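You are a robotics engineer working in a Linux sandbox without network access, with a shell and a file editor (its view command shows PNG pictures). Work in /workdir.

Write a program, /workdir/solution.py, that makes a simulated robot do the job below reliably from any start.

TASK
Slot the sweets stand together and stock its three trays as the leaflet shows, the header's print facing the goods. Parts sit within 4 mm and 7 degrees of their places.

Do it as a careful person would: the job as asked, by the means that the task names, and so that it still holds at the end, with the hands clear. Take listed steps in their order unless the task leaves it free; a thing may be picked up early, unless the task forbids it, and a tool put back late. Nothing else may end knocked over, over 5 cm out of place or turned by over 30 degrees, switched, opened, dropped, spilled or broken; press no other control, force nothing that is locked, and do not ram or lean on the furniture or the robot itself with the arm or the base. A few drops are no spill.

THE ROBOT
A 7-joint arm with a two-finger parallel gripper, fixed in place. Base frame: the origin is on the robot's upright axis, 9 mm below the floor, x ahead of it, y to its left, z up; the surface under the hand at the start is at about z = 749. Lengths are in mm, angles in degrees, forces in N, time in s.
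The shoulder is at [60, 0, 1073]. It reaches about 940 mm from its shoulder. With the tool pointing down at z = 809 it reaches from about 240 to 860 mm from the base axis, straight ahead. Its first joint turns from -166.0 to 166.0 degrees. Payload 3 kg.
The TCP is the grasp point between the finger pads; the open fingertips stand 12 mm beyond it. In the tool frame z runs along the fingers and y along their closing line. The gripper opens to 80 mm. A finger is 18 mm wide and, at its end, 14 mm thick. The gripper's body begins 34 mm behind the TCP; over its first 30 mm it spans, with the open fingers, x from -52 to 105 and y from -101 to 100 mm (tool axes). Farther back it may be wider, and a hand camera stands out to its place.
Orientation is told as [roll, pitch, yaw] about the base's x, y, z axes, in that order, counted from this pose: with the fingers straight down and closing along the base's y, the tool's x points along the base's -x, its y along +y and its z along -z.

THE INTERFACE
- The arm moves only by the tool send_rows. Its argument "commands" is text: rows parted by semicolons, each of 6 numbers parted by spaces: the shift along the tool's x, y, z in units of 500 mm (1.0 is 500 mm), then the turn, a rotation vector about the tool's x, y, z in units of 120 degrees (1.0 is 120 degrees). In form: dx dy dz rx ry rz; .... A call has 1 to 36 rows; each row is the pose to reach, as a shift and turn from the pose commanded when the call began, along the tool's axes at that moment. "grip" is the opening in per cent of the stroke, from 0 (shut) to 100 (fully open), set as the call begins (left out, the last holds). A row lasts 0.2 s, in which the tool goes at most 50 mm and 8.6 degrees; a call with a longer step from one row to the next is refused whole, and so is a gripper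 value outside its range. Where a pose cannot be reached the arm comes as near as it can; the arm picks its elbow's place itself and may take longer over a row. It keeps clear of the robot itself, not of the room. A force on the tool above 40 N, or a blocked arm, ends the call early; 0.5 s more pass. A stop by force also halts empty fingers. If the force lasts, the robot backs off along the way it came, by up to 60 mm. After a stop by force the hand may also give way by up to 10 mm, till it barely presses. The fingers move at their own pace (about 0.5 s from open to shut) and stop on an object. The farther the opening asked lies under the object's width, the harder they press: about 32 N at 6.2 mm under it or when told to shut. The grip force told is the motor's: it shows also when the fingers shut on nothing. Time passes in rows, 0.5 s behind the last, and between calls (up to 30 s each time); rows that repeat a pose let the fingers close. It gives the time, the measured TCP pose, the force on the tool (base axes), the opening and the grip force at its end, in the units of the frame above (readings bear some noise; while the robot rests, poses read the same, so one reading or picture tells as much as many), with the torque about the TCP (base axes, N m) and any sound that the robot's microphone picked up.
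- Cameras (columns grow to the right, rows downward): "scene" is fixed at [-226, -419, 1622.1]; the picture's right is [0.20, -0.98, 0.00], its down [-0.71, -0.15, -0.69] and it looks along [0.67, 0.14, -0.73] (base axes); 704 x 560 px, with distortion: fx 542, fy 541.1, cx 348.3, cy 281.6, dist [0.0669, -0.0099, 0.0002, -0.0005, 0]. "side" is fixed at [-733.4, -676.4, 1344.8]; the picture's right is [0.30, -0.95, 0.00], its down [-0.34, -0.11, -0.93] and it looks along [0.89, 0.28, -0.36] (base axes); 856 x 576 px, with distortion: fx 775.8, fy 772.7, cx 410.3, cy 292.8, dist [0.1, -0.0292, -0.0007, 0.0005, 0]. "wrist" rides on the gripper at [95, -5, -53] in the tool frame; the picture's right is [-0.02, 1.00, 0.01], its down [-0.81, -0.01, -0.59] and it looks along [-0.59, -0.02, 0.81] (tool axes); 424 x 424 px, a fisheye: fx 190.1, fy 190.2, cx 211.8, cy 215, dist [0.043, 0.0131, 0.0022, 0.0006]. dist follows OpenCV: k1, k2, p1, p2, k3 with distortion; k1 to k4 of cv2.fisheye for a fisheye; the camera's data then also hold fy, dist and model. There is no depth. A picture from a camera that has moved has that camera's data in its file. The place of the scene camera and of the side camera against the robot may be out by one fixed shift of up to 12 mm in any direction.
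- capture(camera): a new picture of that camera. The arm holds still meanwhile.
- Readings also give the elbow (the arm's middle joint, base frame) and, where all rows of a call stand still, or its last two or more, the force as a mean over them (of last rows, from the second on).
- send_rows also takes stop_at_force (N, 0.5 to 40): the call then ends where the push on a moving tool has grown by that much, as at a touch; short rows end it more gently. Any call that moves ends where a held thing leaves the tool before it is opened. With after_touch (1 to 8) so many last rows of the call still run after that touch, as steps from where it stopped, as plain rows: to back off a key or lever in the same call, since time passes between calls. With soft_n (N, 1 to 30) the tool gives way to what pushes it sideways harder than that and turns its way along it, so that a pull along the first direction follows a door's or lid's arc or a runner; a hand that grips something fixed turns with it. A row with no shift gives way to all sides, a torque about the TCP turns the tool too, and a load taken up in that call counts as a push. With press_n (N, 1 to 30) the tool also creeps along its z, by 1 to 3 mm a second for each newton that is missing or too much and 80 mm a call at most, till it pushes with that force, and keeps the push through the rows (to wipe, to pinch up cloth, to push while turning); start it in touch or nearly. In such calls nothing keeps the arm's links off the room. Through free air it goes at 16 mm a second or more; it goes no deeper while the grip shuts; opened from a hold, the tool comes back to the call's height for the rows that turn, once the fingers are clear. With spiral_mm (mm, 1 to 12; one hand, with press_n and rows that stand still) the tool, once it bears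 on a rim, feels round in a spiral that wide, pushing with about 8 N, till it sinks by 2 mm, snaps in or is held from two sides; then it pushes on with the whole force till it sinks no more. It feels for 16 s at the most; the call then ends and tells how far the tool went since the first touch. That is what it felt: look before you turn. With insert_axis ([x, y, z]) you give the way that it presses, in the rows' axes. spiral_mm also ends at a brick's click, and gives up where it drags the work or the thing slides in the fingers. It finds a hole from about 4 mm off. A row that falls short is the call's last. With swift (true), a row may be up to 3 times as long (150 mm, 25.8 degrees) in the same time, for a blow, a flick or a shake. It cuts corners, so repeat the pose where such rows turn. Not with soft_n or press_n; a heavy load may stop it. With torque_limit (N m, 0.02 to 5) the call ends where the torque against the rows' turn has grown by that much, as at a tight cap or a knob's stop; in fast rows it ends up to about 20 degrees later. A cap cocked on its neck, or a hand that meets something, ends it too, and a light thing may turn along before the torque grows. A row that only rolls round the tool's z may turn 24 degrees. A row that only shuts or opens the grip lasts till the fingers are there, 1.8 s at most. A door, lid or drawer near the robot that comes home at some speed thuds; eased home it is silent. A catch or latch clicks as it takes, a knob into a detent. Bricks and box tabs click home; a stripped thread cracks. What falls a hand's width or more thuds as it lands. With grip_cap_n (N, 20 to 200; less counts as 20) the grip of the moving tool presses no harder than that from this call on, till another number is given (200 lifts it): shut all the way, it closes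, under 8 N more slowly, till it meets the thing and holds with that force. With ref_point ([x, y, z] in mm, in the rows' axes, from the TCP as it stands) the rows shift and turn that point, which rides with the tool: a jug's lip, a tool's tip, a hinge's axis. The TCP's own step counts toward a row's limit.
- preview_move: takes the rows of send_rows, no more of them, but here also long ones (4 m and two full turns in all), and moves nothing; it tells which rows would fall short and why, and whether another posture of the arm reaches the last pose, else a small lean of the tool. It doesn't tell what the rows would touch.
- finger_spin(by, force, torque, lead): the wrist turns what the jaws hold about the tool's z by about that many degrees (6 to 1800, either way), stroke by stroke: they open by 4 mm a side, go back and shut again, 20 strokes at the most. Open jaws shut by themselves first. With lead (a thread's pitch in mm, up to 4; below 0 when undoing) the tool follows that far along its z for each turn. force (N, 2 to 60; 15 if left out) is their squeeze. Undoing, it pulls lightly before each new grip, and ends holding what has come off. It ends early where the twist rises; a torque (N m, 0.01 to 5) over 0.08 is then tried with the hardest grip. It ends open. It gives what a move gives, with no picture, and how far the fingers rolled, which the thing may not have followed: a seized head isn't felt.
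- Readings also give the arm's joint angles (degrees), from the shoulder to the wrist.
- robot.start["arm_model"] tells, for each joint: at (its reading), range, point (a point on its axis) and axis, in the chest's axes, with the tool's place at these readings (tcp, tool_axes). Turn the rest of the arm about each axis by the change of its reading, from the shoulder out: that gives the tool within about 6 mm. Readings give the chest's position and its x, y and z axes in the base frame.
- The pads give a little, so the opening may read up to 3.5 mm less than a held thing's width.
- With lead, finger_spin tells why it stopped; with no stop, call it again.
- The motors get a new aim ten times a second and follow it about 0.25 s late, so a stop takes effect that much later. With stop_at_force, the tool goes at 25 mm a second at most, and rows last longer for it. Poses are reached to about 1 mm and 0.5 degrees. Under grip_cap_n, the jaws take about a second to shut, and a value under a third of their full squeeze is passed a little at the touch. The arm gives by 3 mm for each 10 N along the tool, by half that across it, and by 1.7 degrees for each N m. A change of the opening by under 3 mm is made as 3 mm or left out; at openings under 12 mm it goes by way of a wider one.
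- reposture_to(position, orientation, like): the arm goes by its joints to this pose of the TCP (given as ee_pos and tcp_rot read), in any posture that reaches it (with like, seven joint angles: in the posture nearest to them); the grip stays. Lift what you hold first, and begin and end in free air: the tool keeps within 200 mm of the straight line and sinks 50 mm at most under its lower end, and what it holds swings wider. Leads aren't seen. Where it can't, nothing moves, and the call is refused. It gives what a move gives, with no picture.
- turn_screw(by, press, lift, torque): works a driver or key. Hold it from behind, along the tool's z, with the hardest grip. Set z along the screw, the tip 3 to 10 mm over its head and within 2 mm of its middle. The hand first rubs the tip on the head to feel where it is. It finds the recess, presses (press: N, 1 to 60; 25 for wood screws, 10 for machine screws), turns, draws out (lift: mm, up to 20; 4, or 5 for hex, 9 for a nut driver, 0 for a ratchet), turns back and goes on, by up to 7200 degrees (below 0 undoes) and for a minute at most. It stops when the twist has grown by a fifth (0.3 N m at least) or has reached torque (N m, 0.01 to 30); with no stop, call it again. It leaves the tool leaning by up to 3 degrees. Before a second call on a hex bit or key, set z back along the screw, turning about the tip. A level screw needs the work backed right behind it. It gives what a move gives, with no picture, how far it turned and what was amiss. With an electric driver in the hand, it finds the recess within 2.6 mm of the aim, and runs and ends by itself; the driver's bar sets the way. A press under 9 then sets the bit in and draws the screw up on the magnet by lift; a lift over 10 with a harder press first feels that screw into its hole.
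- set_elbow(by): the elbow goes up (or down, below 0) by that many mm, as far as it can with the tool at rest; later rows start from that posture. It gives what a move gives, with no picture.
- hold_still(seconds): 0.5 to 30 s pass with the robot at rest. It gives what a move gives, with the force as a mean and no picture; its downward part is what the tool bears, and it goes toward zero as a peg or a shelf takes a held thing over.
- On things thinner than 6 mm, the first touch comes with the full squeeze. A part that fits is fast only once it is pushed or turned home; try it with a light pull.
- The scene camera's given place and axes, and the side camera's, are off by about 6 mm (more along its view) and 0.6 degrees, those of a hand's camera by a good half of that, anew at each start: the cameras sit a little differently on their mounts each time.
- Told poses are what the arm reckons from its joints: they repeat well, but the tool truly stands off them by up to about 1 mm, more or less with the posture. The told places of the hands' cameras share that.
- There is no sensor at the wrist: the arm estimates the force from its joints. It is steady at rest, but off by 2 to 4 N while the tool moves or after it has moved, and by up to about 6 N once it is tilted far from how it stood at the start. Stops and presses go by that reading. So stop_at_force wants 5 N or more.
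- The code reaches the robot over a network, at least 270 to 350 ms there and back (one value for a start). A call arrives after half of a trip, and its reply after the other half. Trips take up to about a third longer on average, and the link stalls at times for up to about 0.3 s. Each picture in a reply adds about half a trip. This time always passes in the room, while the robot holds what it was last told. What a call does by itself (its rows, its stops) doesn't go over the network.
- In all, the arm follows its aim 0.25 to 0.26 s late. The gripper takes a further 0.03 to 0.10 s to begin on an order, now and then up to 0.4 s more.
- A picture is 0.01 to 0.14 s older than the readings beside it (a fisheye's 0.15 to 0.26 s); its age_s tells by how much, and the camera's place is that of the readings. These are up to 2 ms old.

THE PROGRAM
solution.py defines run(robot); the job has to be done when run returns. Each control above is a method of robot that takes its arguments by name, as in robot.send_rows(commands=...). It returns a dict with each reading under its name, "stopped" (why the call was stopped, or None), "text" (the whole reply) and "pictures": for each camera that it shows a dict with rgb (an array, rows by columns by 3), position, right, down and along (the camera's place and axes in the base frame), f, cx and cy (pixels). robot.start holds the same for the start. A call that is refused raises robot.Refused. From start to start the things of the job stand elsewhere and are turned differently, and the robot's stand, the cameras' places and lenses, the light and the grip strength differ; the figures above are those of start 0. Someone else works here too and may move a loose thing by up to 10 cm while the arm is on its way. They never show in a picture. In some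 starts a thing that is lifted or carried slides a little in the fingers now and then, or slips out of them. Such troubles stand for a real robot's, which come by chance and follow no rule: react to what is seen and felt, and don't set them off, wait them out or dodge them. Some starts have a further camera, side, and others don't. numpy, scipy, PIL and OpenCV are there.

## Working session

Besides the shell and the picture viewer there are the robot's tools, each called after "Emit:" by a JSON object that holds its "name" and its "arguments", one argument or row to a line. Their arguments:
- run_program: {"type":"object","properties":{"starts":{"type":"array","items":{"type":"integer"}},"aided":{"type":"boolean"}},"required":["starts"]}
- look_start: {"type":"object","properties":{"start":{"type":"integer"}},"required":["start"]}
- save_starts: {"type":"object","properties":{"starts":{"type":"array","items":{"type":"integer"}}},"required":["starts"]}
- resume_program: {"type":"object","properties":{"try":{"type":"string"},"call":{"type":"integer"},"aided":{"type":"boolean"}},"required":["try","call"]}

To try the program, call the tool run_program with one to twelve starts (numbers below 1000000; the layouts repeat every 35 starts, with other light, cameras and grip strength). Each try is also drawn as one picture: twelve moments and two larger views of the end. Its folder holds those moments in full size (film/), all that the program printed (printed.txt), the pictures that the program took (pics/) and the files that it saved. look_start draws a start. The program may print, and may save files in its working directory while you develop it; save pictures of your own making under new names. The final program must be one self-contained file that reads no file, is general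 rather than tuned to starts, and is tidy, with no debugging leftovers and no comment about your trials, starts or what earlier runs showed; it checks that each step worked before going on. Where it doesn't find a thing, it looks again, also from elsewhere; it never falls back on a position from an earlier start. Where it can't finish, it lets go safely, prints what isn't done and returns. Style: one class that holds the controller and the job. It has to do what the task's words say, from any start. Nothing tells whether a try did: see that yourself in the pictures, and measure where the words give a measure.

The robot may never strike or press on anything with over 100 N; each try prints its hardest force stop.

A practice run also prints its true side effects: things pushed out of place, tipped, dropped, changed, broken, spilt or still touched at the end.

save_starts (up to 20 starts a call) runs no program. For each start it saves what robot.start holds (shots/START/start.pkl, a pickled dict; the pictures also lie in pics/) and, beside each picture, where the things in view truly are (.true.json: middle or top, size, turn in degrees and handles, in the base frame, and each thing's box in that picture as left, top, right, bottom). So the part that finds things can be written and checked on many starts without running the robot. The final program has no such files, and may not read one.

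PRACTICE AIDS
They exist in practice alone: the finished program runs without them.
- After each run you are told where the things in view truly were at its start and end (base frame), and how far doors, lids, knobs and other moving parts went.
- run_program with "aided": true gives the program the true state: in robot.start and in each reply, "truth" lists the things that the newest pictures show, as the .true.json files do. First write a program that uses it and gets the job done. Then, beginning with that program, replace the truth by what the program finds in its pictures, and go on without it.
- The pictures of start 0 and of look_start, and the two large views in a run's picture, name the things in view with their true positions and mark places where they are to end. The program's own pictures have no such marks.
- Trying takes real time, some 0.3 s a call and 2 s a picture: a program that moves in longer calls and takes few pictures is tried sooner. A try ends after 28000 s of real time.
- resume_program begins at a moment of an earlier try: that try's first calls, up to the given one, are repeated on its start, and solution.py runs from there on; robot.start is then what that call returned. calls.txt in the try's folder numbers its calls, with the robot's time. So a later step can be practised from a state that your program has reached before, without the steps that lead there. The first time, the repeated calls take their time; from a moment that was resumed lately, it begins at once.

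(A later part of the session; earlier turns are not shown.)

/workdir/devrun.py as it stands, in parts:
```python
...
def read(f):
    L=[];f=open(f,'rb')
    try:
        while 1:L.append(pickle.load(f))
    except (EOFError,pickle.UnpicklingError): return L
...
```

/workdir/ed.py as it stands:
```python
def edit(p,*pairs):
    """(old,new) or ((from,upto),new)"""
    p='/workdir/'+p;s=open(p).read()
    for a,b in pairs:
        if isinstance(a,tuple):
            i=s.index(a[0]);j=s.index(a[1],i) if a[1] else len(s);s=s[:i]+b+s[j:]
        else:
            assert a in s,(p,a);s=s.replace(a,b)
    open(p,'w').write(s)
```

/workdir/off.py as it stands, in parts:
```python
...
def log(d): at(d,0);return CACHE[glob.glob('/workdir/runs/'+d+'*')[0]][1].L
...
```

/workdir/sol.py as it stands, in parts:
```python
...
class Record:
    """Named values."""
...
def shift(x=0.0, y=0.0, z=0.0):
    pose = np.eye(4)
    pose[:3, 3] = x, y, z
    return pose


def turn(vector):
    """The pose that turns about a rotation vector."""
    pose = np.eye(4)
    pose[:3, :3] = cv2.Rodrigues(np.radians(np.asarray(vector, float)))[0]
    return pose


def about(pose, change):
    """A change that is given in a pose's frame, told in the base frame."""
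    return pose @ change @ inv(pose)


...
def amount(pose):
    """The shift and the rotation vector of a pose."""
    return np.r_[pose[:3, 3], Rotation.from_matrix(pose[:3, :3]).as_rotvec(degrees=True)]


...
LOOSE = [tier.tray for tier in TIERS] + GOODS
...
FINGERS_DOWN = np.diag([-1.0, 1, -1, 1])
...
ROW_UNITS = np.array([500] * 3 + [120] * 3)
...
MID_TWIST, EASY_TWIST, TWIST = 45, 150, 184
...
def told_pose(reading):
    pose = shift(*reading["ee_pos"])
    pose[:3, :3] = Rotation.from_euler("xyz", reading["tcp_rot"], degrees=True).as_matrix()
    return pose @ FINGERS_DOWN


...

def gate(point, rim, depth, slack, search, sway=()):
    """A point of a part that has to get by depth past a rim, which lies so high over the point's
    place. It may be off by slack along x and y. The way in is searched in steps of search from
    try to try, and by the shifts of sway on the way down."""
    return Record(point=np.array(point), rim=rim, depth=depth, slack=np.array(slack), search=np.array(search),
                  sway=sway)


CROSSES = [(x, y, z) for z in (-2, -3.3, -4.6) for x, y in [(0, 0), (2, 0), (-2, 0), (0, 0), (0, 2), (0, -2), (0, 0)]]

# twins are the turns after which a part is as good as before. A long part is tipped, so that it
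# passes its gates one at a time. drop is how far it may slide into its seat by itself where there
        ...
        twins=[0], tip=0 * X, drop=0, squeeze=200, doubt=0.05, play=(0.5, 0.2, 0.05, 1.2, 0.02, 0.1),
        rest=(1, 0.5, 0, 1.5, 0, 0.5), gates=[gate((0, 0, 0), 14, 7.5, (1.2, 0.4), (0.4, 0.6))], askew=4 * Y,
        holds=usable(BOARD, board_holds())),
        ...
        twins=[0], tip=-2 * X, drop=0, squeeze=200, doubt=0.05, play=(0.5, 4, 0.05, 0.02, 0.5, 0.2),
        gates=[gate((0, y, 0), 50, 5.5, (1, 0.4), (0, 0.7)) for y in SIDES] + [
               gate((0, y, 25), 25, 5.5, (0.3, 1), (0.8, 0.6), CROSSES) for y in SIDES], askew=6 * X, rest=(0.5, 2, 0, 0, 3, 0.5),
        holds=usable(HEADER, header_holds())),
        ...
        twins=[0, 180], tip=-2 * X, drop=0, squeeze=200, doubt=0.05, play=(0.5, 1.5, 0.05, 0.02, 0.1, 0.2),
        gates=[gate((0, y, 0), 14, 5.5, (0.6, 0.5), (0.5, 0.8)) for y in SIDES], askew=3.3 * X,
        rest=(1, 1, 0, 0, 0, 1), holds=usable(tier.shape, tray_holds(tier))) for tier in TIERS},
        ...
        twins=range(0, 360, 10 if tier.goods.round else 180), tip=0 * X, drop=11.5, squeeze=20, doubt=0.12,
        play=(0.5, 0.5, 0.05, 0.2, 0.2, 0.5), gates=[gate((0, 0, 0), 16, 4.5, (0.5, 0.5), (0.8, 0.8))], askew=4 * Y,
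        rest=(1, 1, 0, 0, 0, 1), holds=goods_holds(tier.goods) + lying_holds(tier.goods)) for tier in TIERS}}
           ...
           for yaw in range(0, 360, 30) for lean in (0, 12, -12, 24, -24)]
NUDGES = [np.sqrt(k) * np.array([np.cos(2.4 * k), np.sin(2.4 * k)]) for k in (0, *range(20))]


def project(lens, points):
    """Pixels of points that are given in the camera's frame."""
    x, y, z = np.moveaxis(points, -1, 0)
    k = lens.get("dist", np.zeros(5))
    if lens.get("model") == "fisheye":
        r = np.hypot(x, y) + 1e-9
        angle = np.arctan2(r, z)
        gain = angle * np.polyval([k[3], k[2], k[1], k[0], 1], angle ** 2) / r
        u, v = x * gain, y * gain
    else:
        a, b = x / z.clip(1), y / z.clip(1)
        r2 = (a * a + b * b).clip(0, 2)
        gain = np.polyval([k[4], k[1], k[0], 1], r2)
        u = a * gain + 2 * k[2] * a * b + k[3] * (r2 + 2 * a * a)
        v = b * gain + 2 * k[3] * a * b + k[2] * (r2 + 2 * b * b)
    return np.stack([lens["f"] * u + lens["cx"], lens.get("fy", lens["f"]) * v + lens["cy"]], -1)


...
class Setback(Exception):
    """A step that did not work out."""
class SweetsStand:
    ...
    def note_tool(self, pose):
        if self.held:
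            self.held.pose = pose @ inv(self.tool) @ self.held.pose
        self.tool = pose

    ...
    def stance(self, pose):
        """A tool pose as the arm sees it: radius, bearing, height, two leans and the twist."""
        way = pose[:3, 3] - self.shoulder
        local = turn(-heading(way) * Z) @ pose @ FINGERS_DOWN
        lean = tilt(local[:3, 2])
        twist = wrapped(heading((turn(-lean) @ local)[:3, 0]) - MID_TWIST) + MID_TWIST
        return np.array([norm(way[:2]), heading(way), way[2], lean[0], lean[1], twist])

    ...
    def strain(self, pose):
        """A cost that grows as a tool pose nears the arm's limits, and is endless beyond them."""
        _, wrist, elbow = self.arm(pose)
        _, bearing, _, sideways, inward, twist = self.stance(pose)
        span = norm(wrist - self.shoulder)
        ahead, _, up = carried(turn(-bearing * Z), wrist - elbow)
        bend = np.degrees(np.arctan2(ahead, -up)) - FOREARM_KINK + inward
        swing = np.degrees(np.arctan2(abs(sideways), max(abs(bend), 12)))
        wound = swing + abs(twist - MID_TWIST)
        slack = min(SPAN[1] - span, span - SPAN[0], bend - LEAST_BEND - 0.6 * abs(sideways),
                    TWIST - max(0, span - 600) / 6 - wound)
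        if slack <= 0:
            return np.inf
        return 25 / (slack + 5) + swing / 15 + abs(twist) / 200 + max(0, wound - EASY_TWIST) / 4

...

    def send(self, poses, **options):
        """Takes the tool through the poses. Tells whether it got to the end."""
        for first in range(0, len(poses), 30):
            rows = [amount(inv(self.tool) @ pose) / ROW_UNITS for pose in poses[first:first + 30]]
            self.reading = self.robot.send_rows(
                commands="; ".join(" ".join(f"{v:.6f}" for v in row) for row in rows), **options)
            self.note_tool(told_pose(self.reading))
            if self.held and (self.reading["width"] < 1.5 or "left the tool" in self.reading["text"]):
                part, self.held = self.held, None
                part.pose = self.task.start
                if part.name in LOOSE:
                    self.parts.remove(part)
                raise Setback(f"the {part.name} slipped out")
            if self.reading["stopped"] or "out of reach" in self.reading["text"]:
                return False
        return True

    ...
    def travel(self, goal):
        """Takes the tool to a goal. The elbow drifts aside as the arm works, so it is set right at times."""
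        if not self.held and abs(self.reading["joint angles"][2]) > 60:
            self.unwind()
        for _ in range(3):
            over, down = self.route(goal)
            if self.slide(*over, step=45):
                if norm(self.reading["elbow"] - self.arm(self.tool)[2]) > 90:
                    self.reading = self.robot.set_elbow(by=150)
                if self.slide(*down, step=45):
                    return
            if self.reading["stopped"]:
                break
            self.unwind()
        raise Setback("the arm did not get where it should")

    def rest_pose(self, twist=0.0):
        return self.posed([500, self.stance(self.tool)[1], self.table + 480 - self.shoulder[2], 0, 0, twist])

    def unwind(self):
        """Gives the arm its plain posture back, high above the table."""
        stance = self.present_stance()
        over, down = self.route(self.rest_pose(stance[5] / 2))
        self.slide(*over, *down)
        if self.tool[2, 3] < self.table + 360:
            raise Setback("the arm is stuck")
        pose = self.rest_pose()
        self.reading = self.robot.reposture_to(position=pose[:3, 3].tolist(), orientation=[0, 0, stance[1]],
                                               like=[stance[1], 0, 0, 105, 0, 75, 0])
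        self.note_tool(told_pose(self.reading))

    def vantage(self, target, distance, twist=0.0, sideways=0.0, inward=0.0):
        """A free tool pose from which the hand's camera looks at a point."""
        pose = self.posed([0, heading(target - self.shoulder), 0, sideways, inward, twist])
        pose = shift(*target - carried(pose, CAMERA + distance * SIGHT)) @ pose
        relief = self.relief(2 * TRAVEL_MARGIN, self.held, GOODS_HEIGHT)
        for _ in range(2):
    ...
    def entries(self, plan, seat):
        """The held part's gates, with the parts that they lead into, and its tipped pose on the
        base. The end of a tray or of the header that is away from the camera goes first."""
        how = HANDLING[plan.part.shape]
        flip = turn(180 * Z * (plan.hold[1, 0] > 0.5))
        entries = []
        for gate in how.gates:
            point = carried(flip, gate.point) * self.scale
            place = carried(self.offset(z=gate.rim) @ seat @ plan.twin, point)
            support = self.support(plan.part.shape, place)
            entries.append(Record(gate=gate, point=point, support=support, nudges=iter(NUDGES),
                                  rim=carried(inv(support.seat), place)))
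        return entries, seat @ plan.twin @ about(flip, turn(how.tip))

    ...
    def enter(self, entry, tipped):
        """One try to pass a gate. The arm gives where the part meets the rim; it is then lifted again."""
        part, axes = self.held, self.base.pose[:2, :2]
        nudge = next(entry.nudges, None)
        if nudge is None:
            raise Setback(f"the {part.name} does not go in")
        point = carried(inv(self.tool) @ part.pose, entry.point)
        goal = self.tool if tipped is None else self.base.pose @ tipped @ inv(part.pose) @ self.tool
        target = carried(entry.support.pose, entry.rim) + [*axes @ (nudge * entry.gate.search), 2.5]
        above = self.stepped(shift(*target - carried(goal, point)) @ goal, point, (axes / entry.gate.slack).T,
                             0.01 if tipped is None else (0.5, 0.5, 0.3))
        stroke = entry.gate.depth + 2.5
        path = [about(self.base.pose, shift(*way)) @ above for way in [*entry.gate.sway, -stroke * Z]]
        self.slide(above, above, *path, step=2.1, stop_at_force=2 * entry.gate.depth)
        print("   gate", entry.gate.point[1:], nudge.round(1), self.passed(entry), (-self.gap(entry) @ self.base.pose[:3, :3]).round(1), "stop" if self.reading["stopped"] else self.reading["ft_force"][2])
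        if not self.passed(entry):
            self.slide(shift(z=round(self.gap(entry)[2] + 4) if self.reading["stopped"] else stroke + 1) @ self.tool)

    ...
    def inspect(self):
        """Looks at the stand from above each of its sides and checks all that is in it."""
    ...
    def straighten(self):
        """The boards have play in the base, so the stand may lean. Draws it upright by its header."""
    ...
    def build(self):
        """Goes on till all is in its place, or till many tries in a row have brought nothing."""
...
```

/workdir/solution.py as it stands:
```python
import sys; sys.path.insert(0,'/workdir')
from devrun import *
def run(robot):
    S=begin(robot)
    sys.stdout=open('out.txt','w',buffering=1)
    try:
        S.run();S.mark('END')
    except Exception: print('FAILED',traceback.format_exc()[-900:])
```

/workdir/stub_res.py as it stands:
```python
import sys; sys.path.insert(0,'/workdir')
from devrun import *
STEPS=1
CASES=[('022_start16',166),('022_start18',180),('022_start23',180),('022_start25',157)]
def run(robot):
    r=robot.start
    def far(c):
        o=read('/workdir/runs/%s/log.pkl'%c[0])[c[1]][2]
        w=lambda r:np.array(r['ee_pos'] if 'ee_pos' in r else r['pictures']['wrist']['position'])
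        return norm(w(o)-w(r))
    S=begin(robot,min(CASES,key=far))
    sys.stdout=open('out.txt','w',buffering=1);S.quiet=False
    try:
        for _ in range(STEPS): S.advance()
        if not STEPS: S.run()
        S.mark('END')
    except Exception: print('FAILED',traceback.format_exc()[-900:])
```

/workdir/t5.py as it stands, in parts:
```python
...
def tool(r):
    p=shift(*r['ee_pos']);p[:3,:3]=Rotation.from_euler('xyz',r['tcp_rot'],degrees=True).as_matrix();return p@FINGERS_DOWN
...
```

View /workdir/v/a.png

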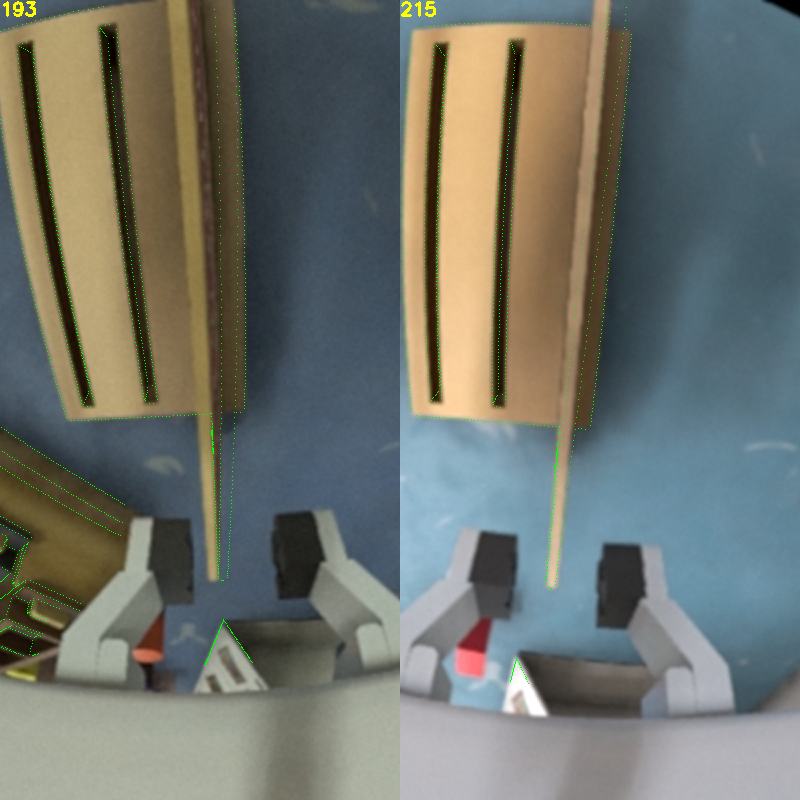

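```bash
cd /workdir && grep -E "slipped out|left the tool" runs/0*/out.txt | grep -v '!' | cut -c6-90; grep -l "" runs/0*/out.txt | wc -l; python3 - <<'E'
from off import *
for d in sorted(glob.glob('runs/02[26]_*'))+sorted(glob.glob('runs/019_*')):
    L=read(d+'/log.pkl');out=[]
    for n,(m,k,o) in enumerate(L):
        if m=='send_rows' and 'left the tool' in o['text']:
            g=max(i for i in range(n) if L[i][1].get('grip')==0)
            out.append('%d(+%d calls %.1fs d=%s w%.0f)'%(n,n-g,o['t']-L[g][2]['t'],(np.array(o['ee_pos'])-L[g][2]['ee_pos']).round(),L[g][2]['width']))
    if out: print(d[5:],*out)
E
```

```text
018_start8/out.txt:SETBACK the rose pack slipped out
018_start8/out.txt:SETBACK the pistachio pack slipped out
018_start8/out.txt:    raise Setback(f"the {part.name} slipped out")
018_start8/out.txt:sol.Setback: the pistachio pack slipped out
019_start13/out.txt:SETBACK the rose pack slipped out
019_start14/out.txt:SETBACK the mint pack slipped out
019_start8/out.txt:SETBACK the pistachio pack slipped out
021_start14/out.txt:Setback: the rose pack slipped out
021_start14/out.txt:Setback: the peanut tube slipped out
022_start21/out.txt:Setback: the raisin tube slipped out
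022_start21/out.txt:Setback: the hazelnut tube slipped out
022_start21/out.txt:Setback: the pistachio pack slipped out
022_start21/out.txt:Setback: the pistachio pack slipped out
022_start24/out.txt:Setback: the side board slipped out
022_start24/out.txt:Setback: the hazelnut tube slipped out
026_start27/out.txt:Setback: the white tray slipped out
026_start27/out.txt:Setback: the cherry pack slipped out
026_start33/out.txt:Setback: the brown tray slipped out
56
022_start21 322(+2 calls 6.6s d=[-50. 286.  90.] w32) 361(+2 calls 4.5s d=[ 45. 105.  91.] w33) 479(+2 calls 3.8s d=[-17. -15.  88.] w48) 545(+1 calls 2.2s d=[-0.  0. 25.] w48)
022_start24 68(+2 calls 3.5s d=[ 0. -9. 85.] w6) 361(+2 calls 5.6s d=[-184.  130.  206.] w33)
026_start27 130(+2 calls 3.7s d=[13.  4. 88.] w44) 336(+2 calls 3.9s d=[-24.  18.  88.] w20)
026_start33 163(+2 calls 3.8s d=[ 16. -38. 162.] w47)
019_start13 357(+2 calls 5.4s d=[-156.  190.   89.] w47)
019_start14 265(+2 calls 6.0s d=[-94. 285. 203.] w20)
019_start8 366(+1 calls 1.7s d=[ 0. -0. 24.] w50)
```

```bash
cd /workdir && cat > t1.py <<'E'
from ed import edit
edit('src/b_optics.py',
(('def gate(point','# twins are'),'''def gate(point, rim, depth, slack, nudges, sway=()):
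    """A point of a part that has to get by depth past a rim, which lies so high over the point's
    place. It may be off by slack along x and y. The way in is searched with one nudge aside for
    each try, and with the shifts of sway on the way down."""
    return Record(point=np.array(point), rim=rim, depth=depth, slack=np.array(slack), nudges=nudges, sway=sway)


SPIRAL = np.array([np.sqrt(k) * np.array([np.cos(2.4 * k), np.sin(2.4 * k)]) for k in (0, *range(20))])
CROSS = np.array([(0, 0)] + [way for k in range(1, 6) for way in [(0, k), (0, -k), (k, 0), (-k, 0)]])
SWAY = [(x, y, z) for z in (-2, -3.3, -4.6) for x, y in [(0, 0), (2, 0), (-2, 0), (0, 0), (0, 2), (0, -2), (0, 0)]]

'''),
("(1.2, 0.4), (0.4, 0.6))","(1.2, 0.4), SPIRAL * (0.4, 0.7))"),
("(1, 0.4), (0, 0.7))","(1, 0.4), SPIRAL * (0, 1))"),
("(0.3, 1), (0.8, 0.6), CROSSES)","(0.3, 0.6), CROSS * (0.7, 1.2), SWAY)"),
("(0.6, 0.5), (0.5, 0.8))","(0.6, 0.5), SPIRAL * (0.5, 0.8))"),
("(0.5, 0.5), (0.8, 0.8))","(0.5, 0.5), SPIRAL * 0.8)"),
(("NUDGES = ","\n\ndef project"),""))
edit('src/f_handle.py',("iter(NUDGES)","iter(gate.nudges)"),("axes @ (nudge * entry.gate.search)","axes @ nudge"))
edit('src/d_move.py',
("+ max(0, wound - EASY_TWIST) / 4","+ max(0, wound - EASY_TWIST) / 4 + 6 * (bend < 5)"),
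('''        if self.tool[2, 3] < self.table + 360:
            raise Setback("the arm is stuck")
        pose = self.rest_pose()
        self.reading = self.robot.reposture_to(position=pose[:3, 3].tolist(), orientation=[0, 0, stance[1]],
                                               like=[stance[1], 0, 0, 105, 0, 75, 0])
        self.note_tool(told_pose(self.reading))
''','''        if self.tool[2, 3] < self.table + 360:
            if self.reading["stopped"]:
                raise Setback("the arm is stuck")
            raised = about(shift(*self.shoulder) @ turn(stance[1] * Z), turn(-25 * Y)) @ self.tool
            self.reposture(raised, self.reading["joint angles"])
        self.reposture(self.rest_pose(), [stance[1], 0, 0, 105, 0, 75, 0])

    def reposture(self, pose, joints):
        angles = Rotation.from_matrix((pose @ FINGERS_DOWN)[:3, :3]).as_euler("xyz", degrees=True)
        self.note(self.robot.reposture_to(position=pose[:3, 3].tolist(), orientation=angles.tolist(),
                                          like=[float(angle) for angle in joints]))
'''),
('''        """Gives the arm its plain posture back, high above the table."""''','''        """Gives the arm its plain posture back, high above the table. If the wrist is at its limits,
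        the arm is raised from the shoulder."""'''),
(('''    def send(self''','''            if self.reading["stopped"] or "out of'''),'''    def note(self, reading):
        """Takes in what the robot tells after a move."""
        self.reading = reading
        self.note_tool(told_pose(reading))
        if self.held and (reading["width"] < 1.5 or "left the tool" in reading["text"]):
            part, self.held = self.held, None
            part.pose = self.task.start
            if part.name in LOOSE:
                self.parts.remove(part)
            raise Setback(f"the {part.name} slipped out")

    def send(self, poses, **options):
        """Takes the tool through the poses. Tells whether it got to the end."""
        for first in range(0, len(poses), 30):
            rows = [amount(inv(self.tool) @ pose) / ROW_UNITS for pose in poses[first:first + 30]]
            self.note(self.robot.send_rows(
                commands="; ".join(" ".join(f"{v:.6f}" for v in row) for row in rows), **options))
'''),
("self.reading = self.robot.set_elbow(by=150)","self.note(self.robot.set_elbow(by=150))"))
E
python3 t1.py; cat build.sh; cat > build.sh <<'E'
cat src/*.py > sol.py
grep -v 'print("   ' sol.py > final.py
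python3 -c "import sol,final"
E
sh build.sh; sed -i "s/^CASES=.*/CASES=[('026_start33',492),('026_start34',226)]/" stub_res.py; cp stub_res.py solution.py
```

```text
cat /workdir/src/*.py > /workdir/sol.py
```

Emit:
{"name": "resume_program", "arguments": {
  "try": "026_start33",
  "call": 492,
  "aided": true
}}

```text
start 33: the program ran to its end; ended at 1139 s after 15 calls; force stops 0; side effects: the hand isn't clear of st pist2; picture: runs/027_start33/film.png
truly, at the start (base frame, mm): side board middle [721.0, 367.0, 836.0], turned 169.0 degrees; side board middle [755.0, 360.0, 836.0], turned 169.0 degrees; white stand tray middle [564.0, 462.0, 753.0], turned 75.0 degrees; mint gum pack middle [390.0, -369.0, 772.0], turned 125.0 degrees; mint gum pack middle [689.0, 62.0, 772.0], turned -55.0 degrees; lemon drop pack middle [312.0, -285.0, 772.0], turned -45.0 degrees; cherry drop pack middle [285.0, -194.0, 772.0], turned 74.0 degrees; cherry drop pack middle [296.0, -423.0, 772.0], turned -7.0 degrees; black stand tray middle [346.0, 371.0, 753.0], turned -101.0 degrees; hazelnut tube middle [434.0, -222.0, 780.0], turned -125.0 degrees; peanut tube middle [500.0, -190.0, 780.0], turned -30.0 degrees; raisin tube middle [381.0, -122.0, 780.0], turned 30.0 degrees; peanut tube middle [409.0, -279.0, 780.0], turned -32.0 degrees; hazelnut tube middle [350.0, -237.0, 780.0], turned 86.0 degrees; brown stand tray middle [472.0, 403.0, 753.0], turned 81.0 degrees; rose delight pack middle [610.0, -197.0, 779.0], turned 113.0 degrees
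truly, at the end (base frame, mm): side board middle [497.0, -38.0, 835.0], turned -81.0 degrees; side board middle [460.0, 197.0, 835.0], turned -81.0 degrees; white stand tray middle [415.0, 70.0, 782.0], turned 99.0 degrees; mint gum pack middle [401.0, 156.0, 806.0], turned 99.0 degrees; mint gum pack middle [408.0, 113.0, 806.0], turned 99.0 degrees; lemon drop pack middle [415.0, 69.0, 806.0], turned 99.0 degrees; cherry drop pack middle [429.0, -16.0, 806.0], turned 99.0 degrees; cherry drop pack middle [422.0, 26.0, 806.0], turned -81.0 degrees; black stand tray middle [464.0, 78.0, 812.0], turned -81.0 degrees; hazelnut tube middle [477.0, -10.0, 843.0], turned -127.0 degrees; peanut tube middle [457.0, 122.0, 843.0], turned -42.0 degrees; raisin tube middle [463.0, 78.0, 843.0], turned -60.0 degrees; peanut tube middle [470.0, 35.0, 843.0], turned 179.0 degrees; hazelnut tube middle [450.0, 165.0, 843.0], turned 145.0 degrees; brown stand tray middle [515.0, 86.0, 841.0], turned 99.0 degrees; rose delight pack middle [502.0, 166.0, 872.0], turned 99.0 degrees
```

```bash
cd /workdir && cat runs/027_*/out.txt | grep -v sits | cut -c1-190
```

```text
== pistachio pack @0 t=1099 cpu=2
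   plan pistachio pack cost 8.7 open 17/10 rise 0.0 [0.0, 0.0, 60.2, 0.0, 25.0, 0.0] [250.0, 7.0, -270.0, 2.0, 25.0, -4.0]
UNWIND [90.3, 3.1, -105.3, 155.7, -62.6, -18.4, -137.0]
  !2 [0.1, -0.4, -0.6] ['out of reach, approached as far as the arm can: row 11 (row 11: joint 5, 6 at its end (1 is at the shoulder); short by 15.0 mm and 6.0 degrees)']
   width 49.0 48.8 18.6
  !13 [-0.3, -1.5, 1.3] ['stopped in row 13: F']
ASIDE pistachio pack True
== END @15 t=1139 cpu=3
```

```bash
cd /workdir && cp final.py solution.py
```

```text
(no output)
```

Emit:
{"name": "run_program", "arguments": {
  "starts": [175,176,177,178,179,180,181,182,183,184]
}}

```text
start 175: the program ran to its end; ended at 459 s after 192 calls; force stops 0; side effects: none; picture: runs/028_start175/film.png
truly, at the start (base frame, mm): side board middle [891.0, -168.0, 840.0], turned -77.0 degrees; side board middle [899.0, -201.0, 840.0], turned -77.0 degrees; white stand tray middle [807.0, -40.0, 759.0], turned -126.0 degrees; mint gum pack middle [413.0, -689.0, 778.0], turned -106.0 degrees; mint gum pack middle [173.0, -663.0, 778.0], turned 176.0 degrees; lemon drop pack middle [292.0, -704.0, 778.0], turned -169.0 degrees; cherry drop pack middle [793.0, -302.0, 778.0], turned 114.0 degrees; cherry drop pack middle [529.0, -549.0, 778.0], turned -72.0 degrees; black stand tray middle [689.0, 62.0, 759.0], turned -127.0 degrees; hazelnut tube middle [404.0, -411.0, 785.0], turned -151.0 degrees; peanut tube middle [206.0, -480.0, 785.0], turned -18.0 degrees; raisin tube middle [519.0, -124.0, 785.0], turned 129.0 degrees; peanut tube middle [343.0, -484.0, 785.0], turned 139.0 degrees; hazelnut tube middle [455.0, -488.0, 785.0], turned 47.0 degrees; brown stand tray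 middle [743.0, 12.0, 759.0], turned -131.0 degrees; rose delight pack middle [360.0, -607.0, 785.0], turned -113.0 degrees
truly, at the end (base frame, mm): side board middle [573.0, -446.0, 852.0], turned -58.0 degrees; side board middle [889.0, -198.0, 840.0], turned -99.0 degrees; white stand tray middle [807.0, -40.0, 759.0], turned -126.0 degrees; mint gum pack middle [413.0, -689.0, 778.0], turned -106.0 degrees; mint gum pack middle [173.0, -663.0, 778.0], turned 176.0 degrees; lemon drop pack middle [292.0, -704.0, 778.0], turned -169.0 degrees; cherry drop pack middle [250.0, -590.0, 778.0], turned -90.0 degrees; cherry drop pack middle [529.0, -549.0, 778.0], turned -72.0 degrees; black stand tray middle [689.0, 62.0, 759.0], turned -127.0 degrees; hazelnut tube middle [276.0, -552.0, 765.0], turned 0.0 degrees; peanut tube middle [206.0, -480.0, 785.0], turned -18.0 degrees; raisin tube middle [482.0, -108.0, 785.0], turned 115.0 degrees; peanut tube middle [343.0, -484.0, 785.0], turned 139.0 degrees; hazelnut tube middle [453.0, -491.0, 785.0], turned 47.0 degrees; brown stand tray middle [743.0, 12.0, 759.0], turned -131.0 degrees; rose delight pack middle [359.0, -610.0, 785.0], turned -112.0 degrees
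Setback: things have moved round the side board
Setback: things have moved round the side board
Setback: things have moved round the side board
Setback: the side board has caught on the rim
Setback: the side board has caught on the rim
Setback: the side board slipped out
Setback: things have moved round the side board
Not done: side board, side board, white tray, black tray, brown tray, header, mint pack, mint pack, lemon pack, cherry pack, cherry pack, hazelnut tube, peanut tube, raisin tube, peanut tube, hazelnut tube, rose pack, pistachio pack, pistachio pack, rose pack

start 176: the program ran to its end; ended at 1158 s after 504 calls; force stops 0; side effects: none; picture: runs/028_start176/film.png
truly, at the start (base frame, mm): side board middle [712.0, 428.0, 833.0], turned 34.0 degrees; side board middle [739.0, 447.0, 833.0], turned 34.0 degrees; white stand tray middle [400.0, 507.0, 753.0], turned -71.0 degrees; mint gum pack middle [763.0, 104.0, 772.0], turned -37.0 degrees; mint gum pack middle [560.0, -359.0, 772.0], turned 134.0 degrees; lemon drop pack middle [752.0, -6.0, 772.0], turned -13.0 degrees; cherry drop pack middle [575.0, -28.0, 772.0], turned -1.0 degrees; cherry drop pack middle [726.0, -388.0, 772.0], turned 67.0 degrees; black stand tray middle [325.0, 454.0, 753.0], turned -77.0 degrees; hazelnut tube middle [511.0, -171.0, 779.0], turned 53.0 degrees; peanut tube middle [748.0, -292.0, 779.0], turned 61.0 degrees; raisin tube middle [494.0, -77.0, 779.0], turned -138.0 degrees; peanut tube middle [569.0, -81.0, 779.0], turned -7.0 degrees; hazelnut tube middle [658.0, -234.0, 779.0], turned -48.0 degrees; brown stand tray middle [521.0, 505.0, 753.0], turned -92.0 degrees; rose delight pack middle [660.0, -65.0, 779.0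], turned -136.0 degrees
truly, at the end (base frame, mm): side board middle [601.0, 59.0, 832.0], turned -93.0 degrees; side board middle [615.0, 290.0, 832.0], turned -93.0 degrees; white stand tray middle [546.0, 178.0, 782.0], turned -94.0 degrees; mint gum pack middle [551.0, 263.0, 805.0], turned -93.0 degrees; mint gum pack middle [548.0, 221.0, 805.0], turned -93.0 degrees; lemon drop pack middle [545.0, 179.0, 805.0], turned 86.0 degrees; cherry drop pack middle [541.0, 92.0, 805.0], turned 86.0 degrees; cherry drop pack middle [544.0, 136.0, 805.0], turned -94.0 degrees; black stand tray middle [595.0, 175.0, 810.0], turned -93.0 degrees; hazelnut tube middle [590.0, 90.0, 841.0], turned 110.0 degrees; peanut tube middle [592.0, 133.0, 841.0], turned 46.0 degrees; raisin tube middle [595.0, 174.0, 841.0], turned 88.0 degrees; peanut tube middle [597.0, 218.0, 841.0], turned 29.0 degrees; hazelnut tube middle [600.0, 260.0, 841.0], turned -1.0 degrees; brown stand tray middle [644.0, 172.0, 839.0], turned -93.0 degrees; rose delight pack middle [640.0, 93.0, 869.0], turned 86.0 degrees
The stand is built and stocked.

start 177: the program ran to its end; ended at 1266 s after 553 calls; force stops 0; side effects: none; picture: runs/028_start177/film.png
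truly, at the start (base frame, mm): side board middle [615.0, 308.0, 825.0], turned -14.0 degrees; side board middle [647.0, 300.0, 825.0], turned -14.0 degrees; white stand tray middle [451.0, 300.0, 746.0], turned -111.0 degrees; mint gum pack middle [458.0, -384.0, 764.0], turned 22.0 degrees; mint gum pack middle [538.0, -435.0, 764.0], turned -41.0 degrees; lemon drop pack middle [356.0, 120.0, 764.0], turned 132.0 degrees; cherry drop pack middle [476.0, -285.0, 764.0], turned -66.0 degrees; cherry drop pack middle [261.0, -304.0, 764.0], turned -15.0 degrees; black stand tray middle [373.0, 376.0, 746.0], turned -108.0 degrees; hazelnut tube middle [205.0, -454.0, 772.0], turned 29.0 degrees; peanut tube middle [341.0, -216.0, 772.0], turned 153.0 degrees; raisin tube middle [296.0, -77.0, 772.0], turned 155.0 degrees; peanut tube middle [277.0, -210.0, 772.0], turned 41.0 degrees; hazelnut tube middle [532.0, -282.0, 772.0], turned 158.0 degrees; brown stand tray middle [542.0, 263.0, 746.0], turned -97.0 degrees; rose delight pack middle [404.0, -537.0, 771.0], turned -137.0 degrees
truly, at the end (base frame, mm): side board middle [490.0, 83.0, 824.0], turned -111.0 degrees; side board middle [409.0, -131.0, 824.0], turned -111.0 degrees; white stand tray middle [392.0, -3.0, 774.0], turned -111.0 degrees; mint gum pack middle [423.0, 77.0, 797.0], turned 69.0 degrees; mint gum pack middle [407.0, 36.0, 797.0], turned 69.0 degrees; lemon drop pack middle [392.0, -3.0, 797.0], turned -112.0 degrees; cherry drop pack middle [363.0, -82.0, 797.0], turned 69.0 degrees; cherry drop pack middle [378.0, -42.0, 797.0], turned 69.0 degrees; black stand tray middle [438.0, -19.0, 802.0], turned -111.0 degrees; hazelnut tube middle [467.0, 60.0, 833.0], turned 109.0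 degrees; peanut tube middle [452.0, 20.0, 833.0], turned -168.0 degrees; raisin tube middle [438.0, -18.0, 833.0], turned -46.0 degrees; peanut tube middle [423.0, -58.0, 833.0], turned -149.0 degrees; hazelnut tube middle [408.0, -97.0, 833.0], turned -33.0 degrees; brown stand tray middle [483.0, -37.0, 830.0], turned -111.0 degrees; rose delight pack middle [511.0, 36.0, 860.0], turned -111.0 degrees
Setback: the pistachio pack slipped out
Setback: the rose pack slipped out
The stand is built and stocked.

start 178: the program ran to its end; ended at 458 s after 195 calls; force stops 0; side effects: none; picture: runs/028_start178/film.png
truly, at the start (base frame, mm): side board middle [673.0, -102.0, 827.0], turned -36.0 degrees; side board middle [700.0, -123.0, 827.0], turned -36.0 degrees; white stand tray middle [547.0, 31.0, 744.0], turned -117.0 degrees; mint gum pack middle [79.0, -543.0, 763.0], turned 128.0 degrees; mint gum pack middle [21.0, -620.0, 763.0], turned 11.0 degrees; lemon drop pack middle [253.0, -393.0, 763.0], turned 46.0 degrees; cherry drop pack middle [94.0, -446.0, 763.0], turned -38.0 degrees; cherry drop pack middle [97.0, -390.0, 763.0], turned -30.0 degrees; black stand tray middle [411.0, -26.0, 744.0], turned 49.0 degrees; hazelnut tube middle [203.0, -505.0, 771.0], turned 74.0 degrees; peanut tube middle [213.0, -317.0, 771.0], turned 168.0 degrees; raisin tube middle [217.0, -255.0, 771.0], turned -133.0 degrees; peanut tube middle [233.0, -606.0, 771.0], turned -154.0 degrees; hazelnut tube middle [151.0, -283.0, 771.0], turned -60.0 degrees; brown stand tray middle [636.0, -16.0, 744.0], turned -126.0 degrees; rose delight pack middle [140.0, -657.0, 770.0], turned -28.0 degrees
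truly, at the end (base frame, mm): side board middle [423.0, -403.0, 754.0], turned -163.0 degrees; side board middle [504.0, -195.0, 826.0], turned 50.0 degrees; white stand tray middle [547.0, 31.0, 744.0], turned -117.0 degrees; mint gum pack middle [79.0, -543.0, 763.0], turned 128.0 degrees; mint gum pack middle [21.0, -620.0, 763.0], turned 11.0 degrees; lemon drop pack middle [253.0, -393.0, 763.0], turned 46.0 degrees; cherry drop pack middle [94.0, -446.0, 763.0], turned -38.0 degrees; cherry drop pack middle [97.0, -390.0, 763.0], turned -30.0 degrees; black stand tray middle [411.0, -26.0, 744.0], turned 49.0 degrees; hazelnut tube middle [203.0, -505.0, 771.0], turned 74.0 degrees; peanut tube middle [213.0, -317.0, 771.0], turned 168.0 degrees; raisin tube middle [217.0, -255.0, 771.0], turned -133.0 degrees; peanut tube middle [233.0, -606.0, 771.0], turned -154.0 degrees; hazelnut tube middle [151.0, -283.0, 771.0], turned -60.0 degrees; brown stand tray middle [636.0, -16.0, 744.0], turned -126.0 degrees; rose delight pack middle [140.0, -657.0, 770.0], turned -28.0 degrees
Setback: the side board has caught on the rim
Setback: the side board has caught on the rim
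Setback: something is in the place of the side board
Setback: the side board slipped out
Setback: things have moved round the side board
Setback: things have moved round the side board
Setback: things have moved round the side board
Not done: side board, white tray, black tray, brown tray, header, mint pack, mint pack, lemon pack, cherry pack, cherry pack, hazelnut tube, peanut tube, raisin tube, peanut tube, hazelnut tube, rose pack, pistachio pack, pistachio pack, rose pack

start 179: the program ran to its end; ended at 1348 s after 628 calls; force stops 0; side effects: none; picture: runs/028_start179/film.png
truly, at the start (base frame, mm): side board middle [171.0, 747.0, 841.0], turned 39.0 degrees; side board middle [198.0, 769.0, 841.0], turned 39.0 degrees; white stand tray middle [68.0, 642.0, 757.0], turned -42.0 degrees; mint gum pack middle [640.0, 468.0, 776.0], turned -127.0 degrees; mint gum pack middle [369.0, 145.0, 776.0], turned -47.0 degrees; lemon drop pack middle [739.0, 251.0, 776.0], turned 76.0 degrees; cherry drop pack middle [613.0, -26.0, 776.0], turned -87.0 degrees; cherry drop pack middle [568.0, 182.0, 776.0], turned -40.0 degrees; black stand tray middle [47.0, 557.0, 757.0], turned -46.0 degrees; hazelnut tube middle [190.0, 421.0, 784.0], turned -11.0 degrees; peanut tube middle [428.0, 147.0, 784.0], turned 109.0 degrees; raisin tube middle [625.0, 262.0, 784.0], turned -79.0 degrees; peanut tube middle [645.0, 109.0, 784.0], turned -127.0 degrees; hazelnut tube middle [778.0, 152.0, 784.0], turned 139.0 degrees; brown stand tray middle [115.0, 708.0, 757.0], turned -46.0 degrees; rose delight pack middle [485.0, 300.0, 783.0], turned 148.0 degrees
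truly, at the end (base frame, mm): side board middle [431.0, 379.0, 840.0], turned -82.0 degrees; side board middle [399.0, 620.0, 840.0], turned -82.0 degrees; white stand tray middle [349.0, 491.0, 786.0], turned -82.0 degrees; mint gum pack middle [343.0, 535.0, 811.0], turned -82.0 degrees; mint gum pack middle [337.0, 580.0, 811.0], turned -82.0 degrees; lemon drop pack middle [349.0, 492.0, 811.0], turned 97.0 degrees; cherry drop pack middle [362.0, 403.0, 811.0], turned 98.0 degrees; cherry drop pack middle [355.0, 447.0, 811.0], turned 97.0 degrees; black stand tray middle [401.0, 497.0, 816.0], turned -83.0 degrees; hazelnut tube middle [412.0, 408.0, 849.0], turned 157.0 degrees; peanut tube middle [407.0, 454.0, 849.0], turned -44.0 degrees; raisin tube middle [402.0, 498.0, 849.0], turned -53.0 degrees; peanut tube middle [395.0, 542.0, 849.0], turned -89.0 degrees; hazelnut tube middle [389.0, 587.0, 849.0], turned 157.0 degrees; brown stand tray middle [452.0, 504.0, 846.0], turned -82.0 degrees; rose delight pack middle [463.0, 422.0, 878.0], turned 97.0 degrees
Setback: the side board does not sit right
Setback: the black tray slipped out
Setback: things have moved round the header
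The stand is built and stocked.

start 180: the program ran to its end; ended at 1159 s after 529 calls; force stops 0; side effects: none; picture: runs/028_start180/film.png
truly, at the start (base frame, mm): side board middle [651.0, 311.0, 828.0], turned -18.0 degrees; side board middle [683.0, 301.0, 828.0], turned -18.0 degrees; white stand tray middle [601.0, 341.0, 747.0], turned 72.0 degrees; mint gum pack middle [339.0, 142.0, 765.0], turned -129.0 degrees; mint gum pack middle [325.0, -333.0, 765.0], turned 64.0 degrees; lemon drop pack middle [385.0, -353.0, 765.0], turned -102.0 degrees; cherry drop pack middle [316.0, 59.0, 765.0], turned 17.0 degrees; cherry drop pack middle [246.0, -307.0, 765.0], turned 39.0 degrees; black stand tray middle [393.0, 344.0, 747.0], turned 70.0 degrees; hazelnut tube middle [301.0, -268.0, 773.0], turned 106.0 degrees; peanut tube middle [598.0, -250.0, 773.0], turned -41.0 degrees; raisin tube middle [529.0, -275.0, 773.0], turned -55.0 degrees; peanut tube middle [565.0, -309.0, 773.0], turned -115.0 degrees; hazelnut tube middle [299.0, 4.0, 773.0], turned 113.0 degrees; brown stand tray middle [484.0, 350.0, 747.0], turned 71.0 degrees; rose delight pack middle [243.0, -431.0, 773.0], turned -56.0 degrees
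truly, at the end (base frame, mm): side board middle [523.0, -82.0, 827.0], turned -90.0 degrees; side board middle [523.0, 153.0, 827.0], turned -90.0 degrees; white stand tray middle [460.0, 36.0, 776.0], turned 90.0 degrees; mint gum pack middle [460.0, 79.0, 799.0], turned -91.0 degrees; mint gum pack middle [459.0, 122.0, 799.0], turned 90.0 degrees; lemon drop pack middle [460.0, 36.0, 799.0], turned 89.0 degrees; cherry drop pack middle [461.0, -50.0, 799.0], turned 90.0 degrees; cherry drop pack middle [460.0, -8.0, 799.0], turned 90.0 degrees; black stand tray middle [509.0, 36.0, 804.0], turned 90.0 degrees; hazelnut tube middle [510.0, 123.0, 836.0], turned 166.0 degrees; peanut tube middle [509.0, -7.0, 836.0], turned -61.0 degrees; raisin tube middle [509.0, 36.0, 836.0], turned 15.0 degrees; peanut tube middle [509.0, 80.0, 836.0], turned -125.0 degrees; hazelnut tube middle [509.0, -51.0, 836.0], turned -8.0 degrees; brown stand tray middle [560.0, 35.0, 833.0], turned 90.0 degrees; rose delight pack middle [561.0, 117.0, 864.0], turned -90.0 degrees
The stand is built and stocked.

start 181: the program ran to its end; ended at 1402 s after 615 calls; force stops 0; side effects: none; picture: runs/028_start181/film.png
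truly, at the start (base frame, mm): side board middle [704.0, 232.0, 833.0], turned -10.0 degrees; side board middle [737.0, 226.0, 833.0], turned -10.0 degrees; white stand tray middle [598.0, 371.0, 752.0], turned -96.0 degrees; mint gum pack middle [376.0, 190.0, 771.0], turned 158.0 degrees; mint gum pack middle [364.0, -212.0, 771.0], turned -87.0 degrees; lemon drop pack middle [669.0, -156.0, 771.0], turned -117.0 degrees; cherry drop pack middle [425.0, -257.0, 771.0], turned -75.0 degrees; cherry drop pack middle [537.0, -171.0, 771.0], turned 101.0 degrees; black stand tray middle [370.0, 435.0, 752.0], turned -87.0 degrees; hazelnut tube middle [675.0, -410.0, 779.0], turned 15.0 degrees; peanut tube middle [716.0, -54.0, 779.0], turned 165.0 degrees; raisin tube middle [454.0, -185.0, 779.0], turned 133.0 degrees; peanut tube middle [400.0, -406.0, 779.0], turned 154.0 degrees; hazelnut tube middle [371.0, -500.0, 779.0], turned 168.0 degrees; brown stand tray middle [479.0, 391.0, 752.0], turned 101.0 degrees; rose delight pack middle [395.0, 3.0, 778.0], turned 114.0 degrees
truly, at the end (base frame, mm): side board middle [544.0, 162.0, 832.0], turned 95.0 degrees; side board middle [565.0, -70.0, 832.0], turned 95.0 degrees; white stand tray middle [617.0, 52.0, 781.0], turned -85.0 degrees; mint gum pack middle [620.0, 9.0, 804.0], turned 95.0 degrees; mint gum pack middle [625.0, -33.0, 804.0], turned -85.0 degrees; lemon drop pack middle [617.0, 51.0, 804.0], turned -85.0 degrees; cherry drop pack middle [613.0, 96.0, 804.0], turned 95.0 degrees; cherry drop pack middle [610.0, 137.0, 804.0], turned 95.0 degrees; black stand tray middle [568.0, 47.0, 810.0], turned 95.0 degrees; hazelnut tube middle [560.0, 131.0, 840.0], turned -80.0 degrees; peanut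 tube middle [564.0, 89.0, 840.0], turned -69.0 degrees; raisin tube middle [567.0, 47.0, 840.0], turned -140.0 degrees; peanut tube middle [572.0, 4.0, 840.0], turned -102.0 degrees; hazelnut tube middle [576.0, -38.0, 840.0], turned 23.0 degrees; brown stand tray middle [519.0, 43.0, 838.0], turned 95.0 degrees; rose delight pack middle [511.0, 122.0, 869.0], turned -85.0 degrees
Setback: the rose pack slipped out
Setback: things have moved round the white tray
Setback: the rose pack slipped out
The stand is built and stocked.

start 182: the program ran to its end; ended at 1002 s after 409 calls; force stops 0; side effects: none; picture: runs/028_start182/film.png
truly, at the start (base frame, mm): side board middle [527.0, 503.0, 837.0], turned -2.0 degrees; side board middle [560.0, 503.0, 837.0], turned -2.0 degrees; white stand tray middle [431.0, 545.0, 758.0], turned -77.0 degrees; mint gum pack middle [351.0, 242.0, 776.0], turned 130.0 degrees; mint gum pack middle [657.0, 160.0, 776.0], turned 111.0 degrees; lemon drop pack middle [447.0, -51.0, 776.0], turned 173.0 degrees; cherry drop pack middle [731.0, -90.0, 776.0], turned -8.0 degrees; cherry drop pack middle [528.0, -61.0, 776.0], turned -33.0 degrees; black stand tray middle [281.0, 469.0, 758.0], turned -67.0 degrees; hazelnut tube middle [531.0, -223.0, 783.0], turned -112.0 degrees; peanut tube middle [369.0, -99.0, 783.0], turned 80.0 degrees; raisin tube middle [535.0, -125.0, 783.0], turned 100.0 degrees; peanut tube middle [655.0, 30.0, 783.0], turned -6.0 degrees; hazelnut tube middle [477.0, -315.0, 783.0], turned 71.0 degrees; brown stand tray middle [355.0, 474.0, 758.0], turned -65.0 degrees; rose delight pack middle [670.0, -46.0, 783.0], turned -59.0 degrees
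truly, at the end (base frame, mm): side board middle [513.0, 88.0, 836.0], turned -85.0 degrees; side board middle [493.0, 317.0, 836.0], turned -85.0 degrees; white stand tray middle [441.0, 197.0, 786.0], turned -85.0 degrees; mint gum pack middle [364.0, 279.0, 758.0], turned 138.0 degrees; mint gum pack middle [433.0, 282.0, 809.0], turned -85.0 degrees; lemon drop pack middle [441.0, 197.0, 809.0], turned -85.0 degrees; cherry drop pack middle [445.0, 154.0, 809.0], turned 95.0 degrees; cherry drop pack middle [449.0, 113.0, 809.0], turned 95.0 degrees; black stand tray middle [489.0, 201.0, 814.0], turned -85.0 degrees; hazelnut tube middle [531.0, -223.0, 783.0], turned -112.0 degrees; peanut tube middle [369.0, -99.0, 783.0], turned 80.0 degrees; raisin tube middle [535.0, -125.0, 783.0], turned 100.0 degrees; peanut tube middle [655.0, 30.0, 783.0], turned -6.0 degrees; hazelnut tube middle [477.0, -315.0, 783.0], turned 71.0 degrees; brown stand tray middle [538.0, 206.0, 842.0], turned -85.0 degrees; rose delight pack middle [670.0, -46.0, 783.0], turned -59.0 degrees
Setback: the mint pack slipped out
Setback: cannot get hold of the mint pack
Setback: cannot get hold of the mint pack
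Setback: cannot get hold of the mint pack
Setback: cannot get hold of the mint pack
Setback: cannot get hold of the mint pack
Not done: mint pack, hazelnut tube, peanut tube, raisin tube, peanut tube, hazelnut tube, rose pack, pistachio pack, pistachio pack, rose pack

start 183: the program ran to its end; ended at 1770 s after 773 calls; force stops 0; side effects: none; picture: runs/028_start183/film.png
truly, at the start (base frame, mm): side board middle [725.0, 313.0, 833.0], turned -31.0 degrees; side board middle [755.0, 295.0, 833.0], turned -31.0 degrees; white stand tray middle [421.0, 431.0, 748.0], turned -69.0 degrees; mint gum pack middle [682.0, -230.0, 768.0], turned -135.0 degrees; mint gum pack middle [592.0, -454.0, 768.0], turned 45.0 degrees; lemon drop pack middle [732.0, -64.0, 768.0], turned 133.0 degrees; cherry drop pack middle [489.0, -200.0, 768.0], turned -98.0 degrees; cherry drop pack middle [763.0, -10.0, 768.0], turned 140.0 degrees; black stand tray middle [322.0, 370.0, 748.0], turned -81.0 degrees; hazelnut tube middle [568.0, -139.0, 776.0], turned 168.0 degrees; peanut tube middle [561.0, -196.0, 776.0], turned 52.0 degrees; raisin tube middle [433.0, -301.0, 776.0], turned 80.0 degrees; peanut tube middle [527.0, -317.0, 776.0], turned -15.0 degrees; hazelnut tube middle [406.0, 138.0, 776.0], turned 178.0 degrees; brown stand tray middle [517.0, 408.0, 748.0], turned -62.0 degrees; rose delight pack middle [673.0, -144.0, 775.0], turned 176.0 degrees
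truly, at the end (base frame, mm): side board middle [587.0, 208.0, 832.0], turned 92.0 degrees; side board middle [597.0, -35.0, 832.0], turned 92.0 degrees; white stand tray middle [657.0, 90.0, 778.0], turned -88.0 degrees; mint gum pack middle [660.0, 45.0, 803.0], turned -88.0 degrees; mint gum pack middle [661.0, 0.0, 803.0], turned 92.0 degrees; lemon drop pack middle [657.0, 91.0, 803.0], turned -88.0 degrees; cherry drop pack middle [653.0, 180.0, 803.0], turned 91.0 degrees; cherry drop pack middle [656.0, 136.0, 803.0], turned -87.0 degrees; black stand tray middle [605.0, 88.0, 808.0], turned -88.0 degrees; hazelnut tube middle [602.0, 178.0, 841.0], turned -89.0 degrees; peanut tube middle [607.0, 42.0, 841.0], turned 154.0 degrees; raisin tube middle [605.0, 88.0, 841.0], turned 72.0 degrees; peanut tube middle [603.0, 132.0, 841.0], turned 107.0 degrees; hazelnut tube middle [609.0, -2.0, 841.0], turned -40.0 degrees; brown stand tray middle [554.0, 85.0, 838.0], turned -88.0 degrees; rose delight pack middle [557.0, 1.0, 870.0], turned -88.0 degrees
Setback: cannot make out the order of the goods
Setback: the side board has caught on the rim
Setback: the side board has caught on the rim
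Setback: the side board has caught on the rim
Setback: the side board has caught on the rim
Setback: the side board has caught on the rim
Setback: the side board has caught on the rim
Setback: the side board has caught on the rim
Setback: the side board has caught on the rim
The stand is built and stocked.

start 184: the program ran to its end; ended at 1898 s after 814 calls; force stops 0; side effects: none; picture: runs/028_start184/film.png
truly, at the start (base frame, mm): side board middle [305.0, 758.0, 836.0], turned 44.0 degrees; side board middle [330.0, 783.0, 836.0], turned 44.0 degrees; white stand tray middle [210.0, 727.0, 751.0], turned 124.0 degrees; mint gum pack middle [491.0, 255.0, 771.0], turned -19.0 degrees; mint gum pack middle [564.0, 405.0, 771.0], turned -44.0 degrees; lemon drop pack middle [377.0, 175.0, 771.0], turned -140.0 degrees; cherry drop pack middle [509.0, 185.0, 771.0], turned -139.0 degrees; cherry drop pack middle [570.0, 184.0, 771.0], turned 8.0 degrees; black stand tray middle [31.0, 629.0, 751.0], turned 116.0 degrees; hazelnut tube middle [493.0, 67.0, 779.0], turned 180.0 degrees; peanut tube middle [303.0, 193.0, 779.0], turned -135.0 degrees; raisin tube middle [711.0, 186.0, 779.0], turned 155.0 degrees; peanut tube middle [592.0, 29.0, 779.0], turned -163.0 degrees; hazelnut tube middle [422.0, 142.0, 779.0], turned 8.0 degrees; brown stand tray middle [97.0, 669.0, 751.0], turned 115.0 degrees; rose delight pack middle [554.0, 119.0, 778.0], turned 42.0 degrees
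truly, at the end (base frame, mm): side board middle [611.0, -68.0, 835.0], turned -79.0 degrees; side board middle [314.0, 567.0, 831.0], turned -67.0 degrees; white stand tray middle [208.0, 725.0, 751.0], turned 125.0 degrees; mint gum pack middle [580.0, -99.0, 771.0], turned 11.0 degrees; mint gum pack middle [693.0, 91.0, 771.0], turned -79.0 degrees; lemon drop pack middle [377.0, 137.0, 771.0], turned 146.0 degrees; cherry drop pack middle [546.0, -122.0, 771.0], turned 168.0 degrees; cherry drop pack middle [619.0, -92.0, 771.0], turned 11.0 degrees; black stand tray middle [31.0, 629.0, 751.0], turned 116.0 degrees; hazelnut tube middle [509.0, -116.0, 779.0], turned 53.0 degrees; peanut tube middle [303.0, 193.0, 779.0], turned -135.0 degrees; raisin tube middle [711.0, 186.0, 779.0], turned 155.0 degrees; peanut tube middle [631.0, -118.0, 779.0], turned -118.0 degrees; hazelnut tube middle [423.0, -54.0, 779.0], turned -25.0 degrees; brown stand tray middle [97.0, 669.0, 751.0], turned 115.0 degrees; rose delight pack middle [590.0, -135.0, 778.0], turned 39.0 degrees
Setback: cannot make out the order of the goods
Setback: cannot make out the order of the goods
Setback: cannot make out the order of the goods
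Setback: cannot make out the order of the goods
Setback: the side board has caught on the rim
Setback: the side board does not sit right
Setback: the stand has moved
Setback: the stand has moved
Setback: the stand has moved
Setback: the stand has moved
Setback: the stand has moved
Setback: the stand has moved
Setback: the stand has moved
Not done: side board, white tray, black tray, brown tray, header, mint pack, mint pack, lemon pack, cherry pack, cherry pack, hazelnut tube, peanut tube, raisin tube, peanut tube, hazelnut tube, rose pack, pistachio pack, pistachio pack, rose pack
```

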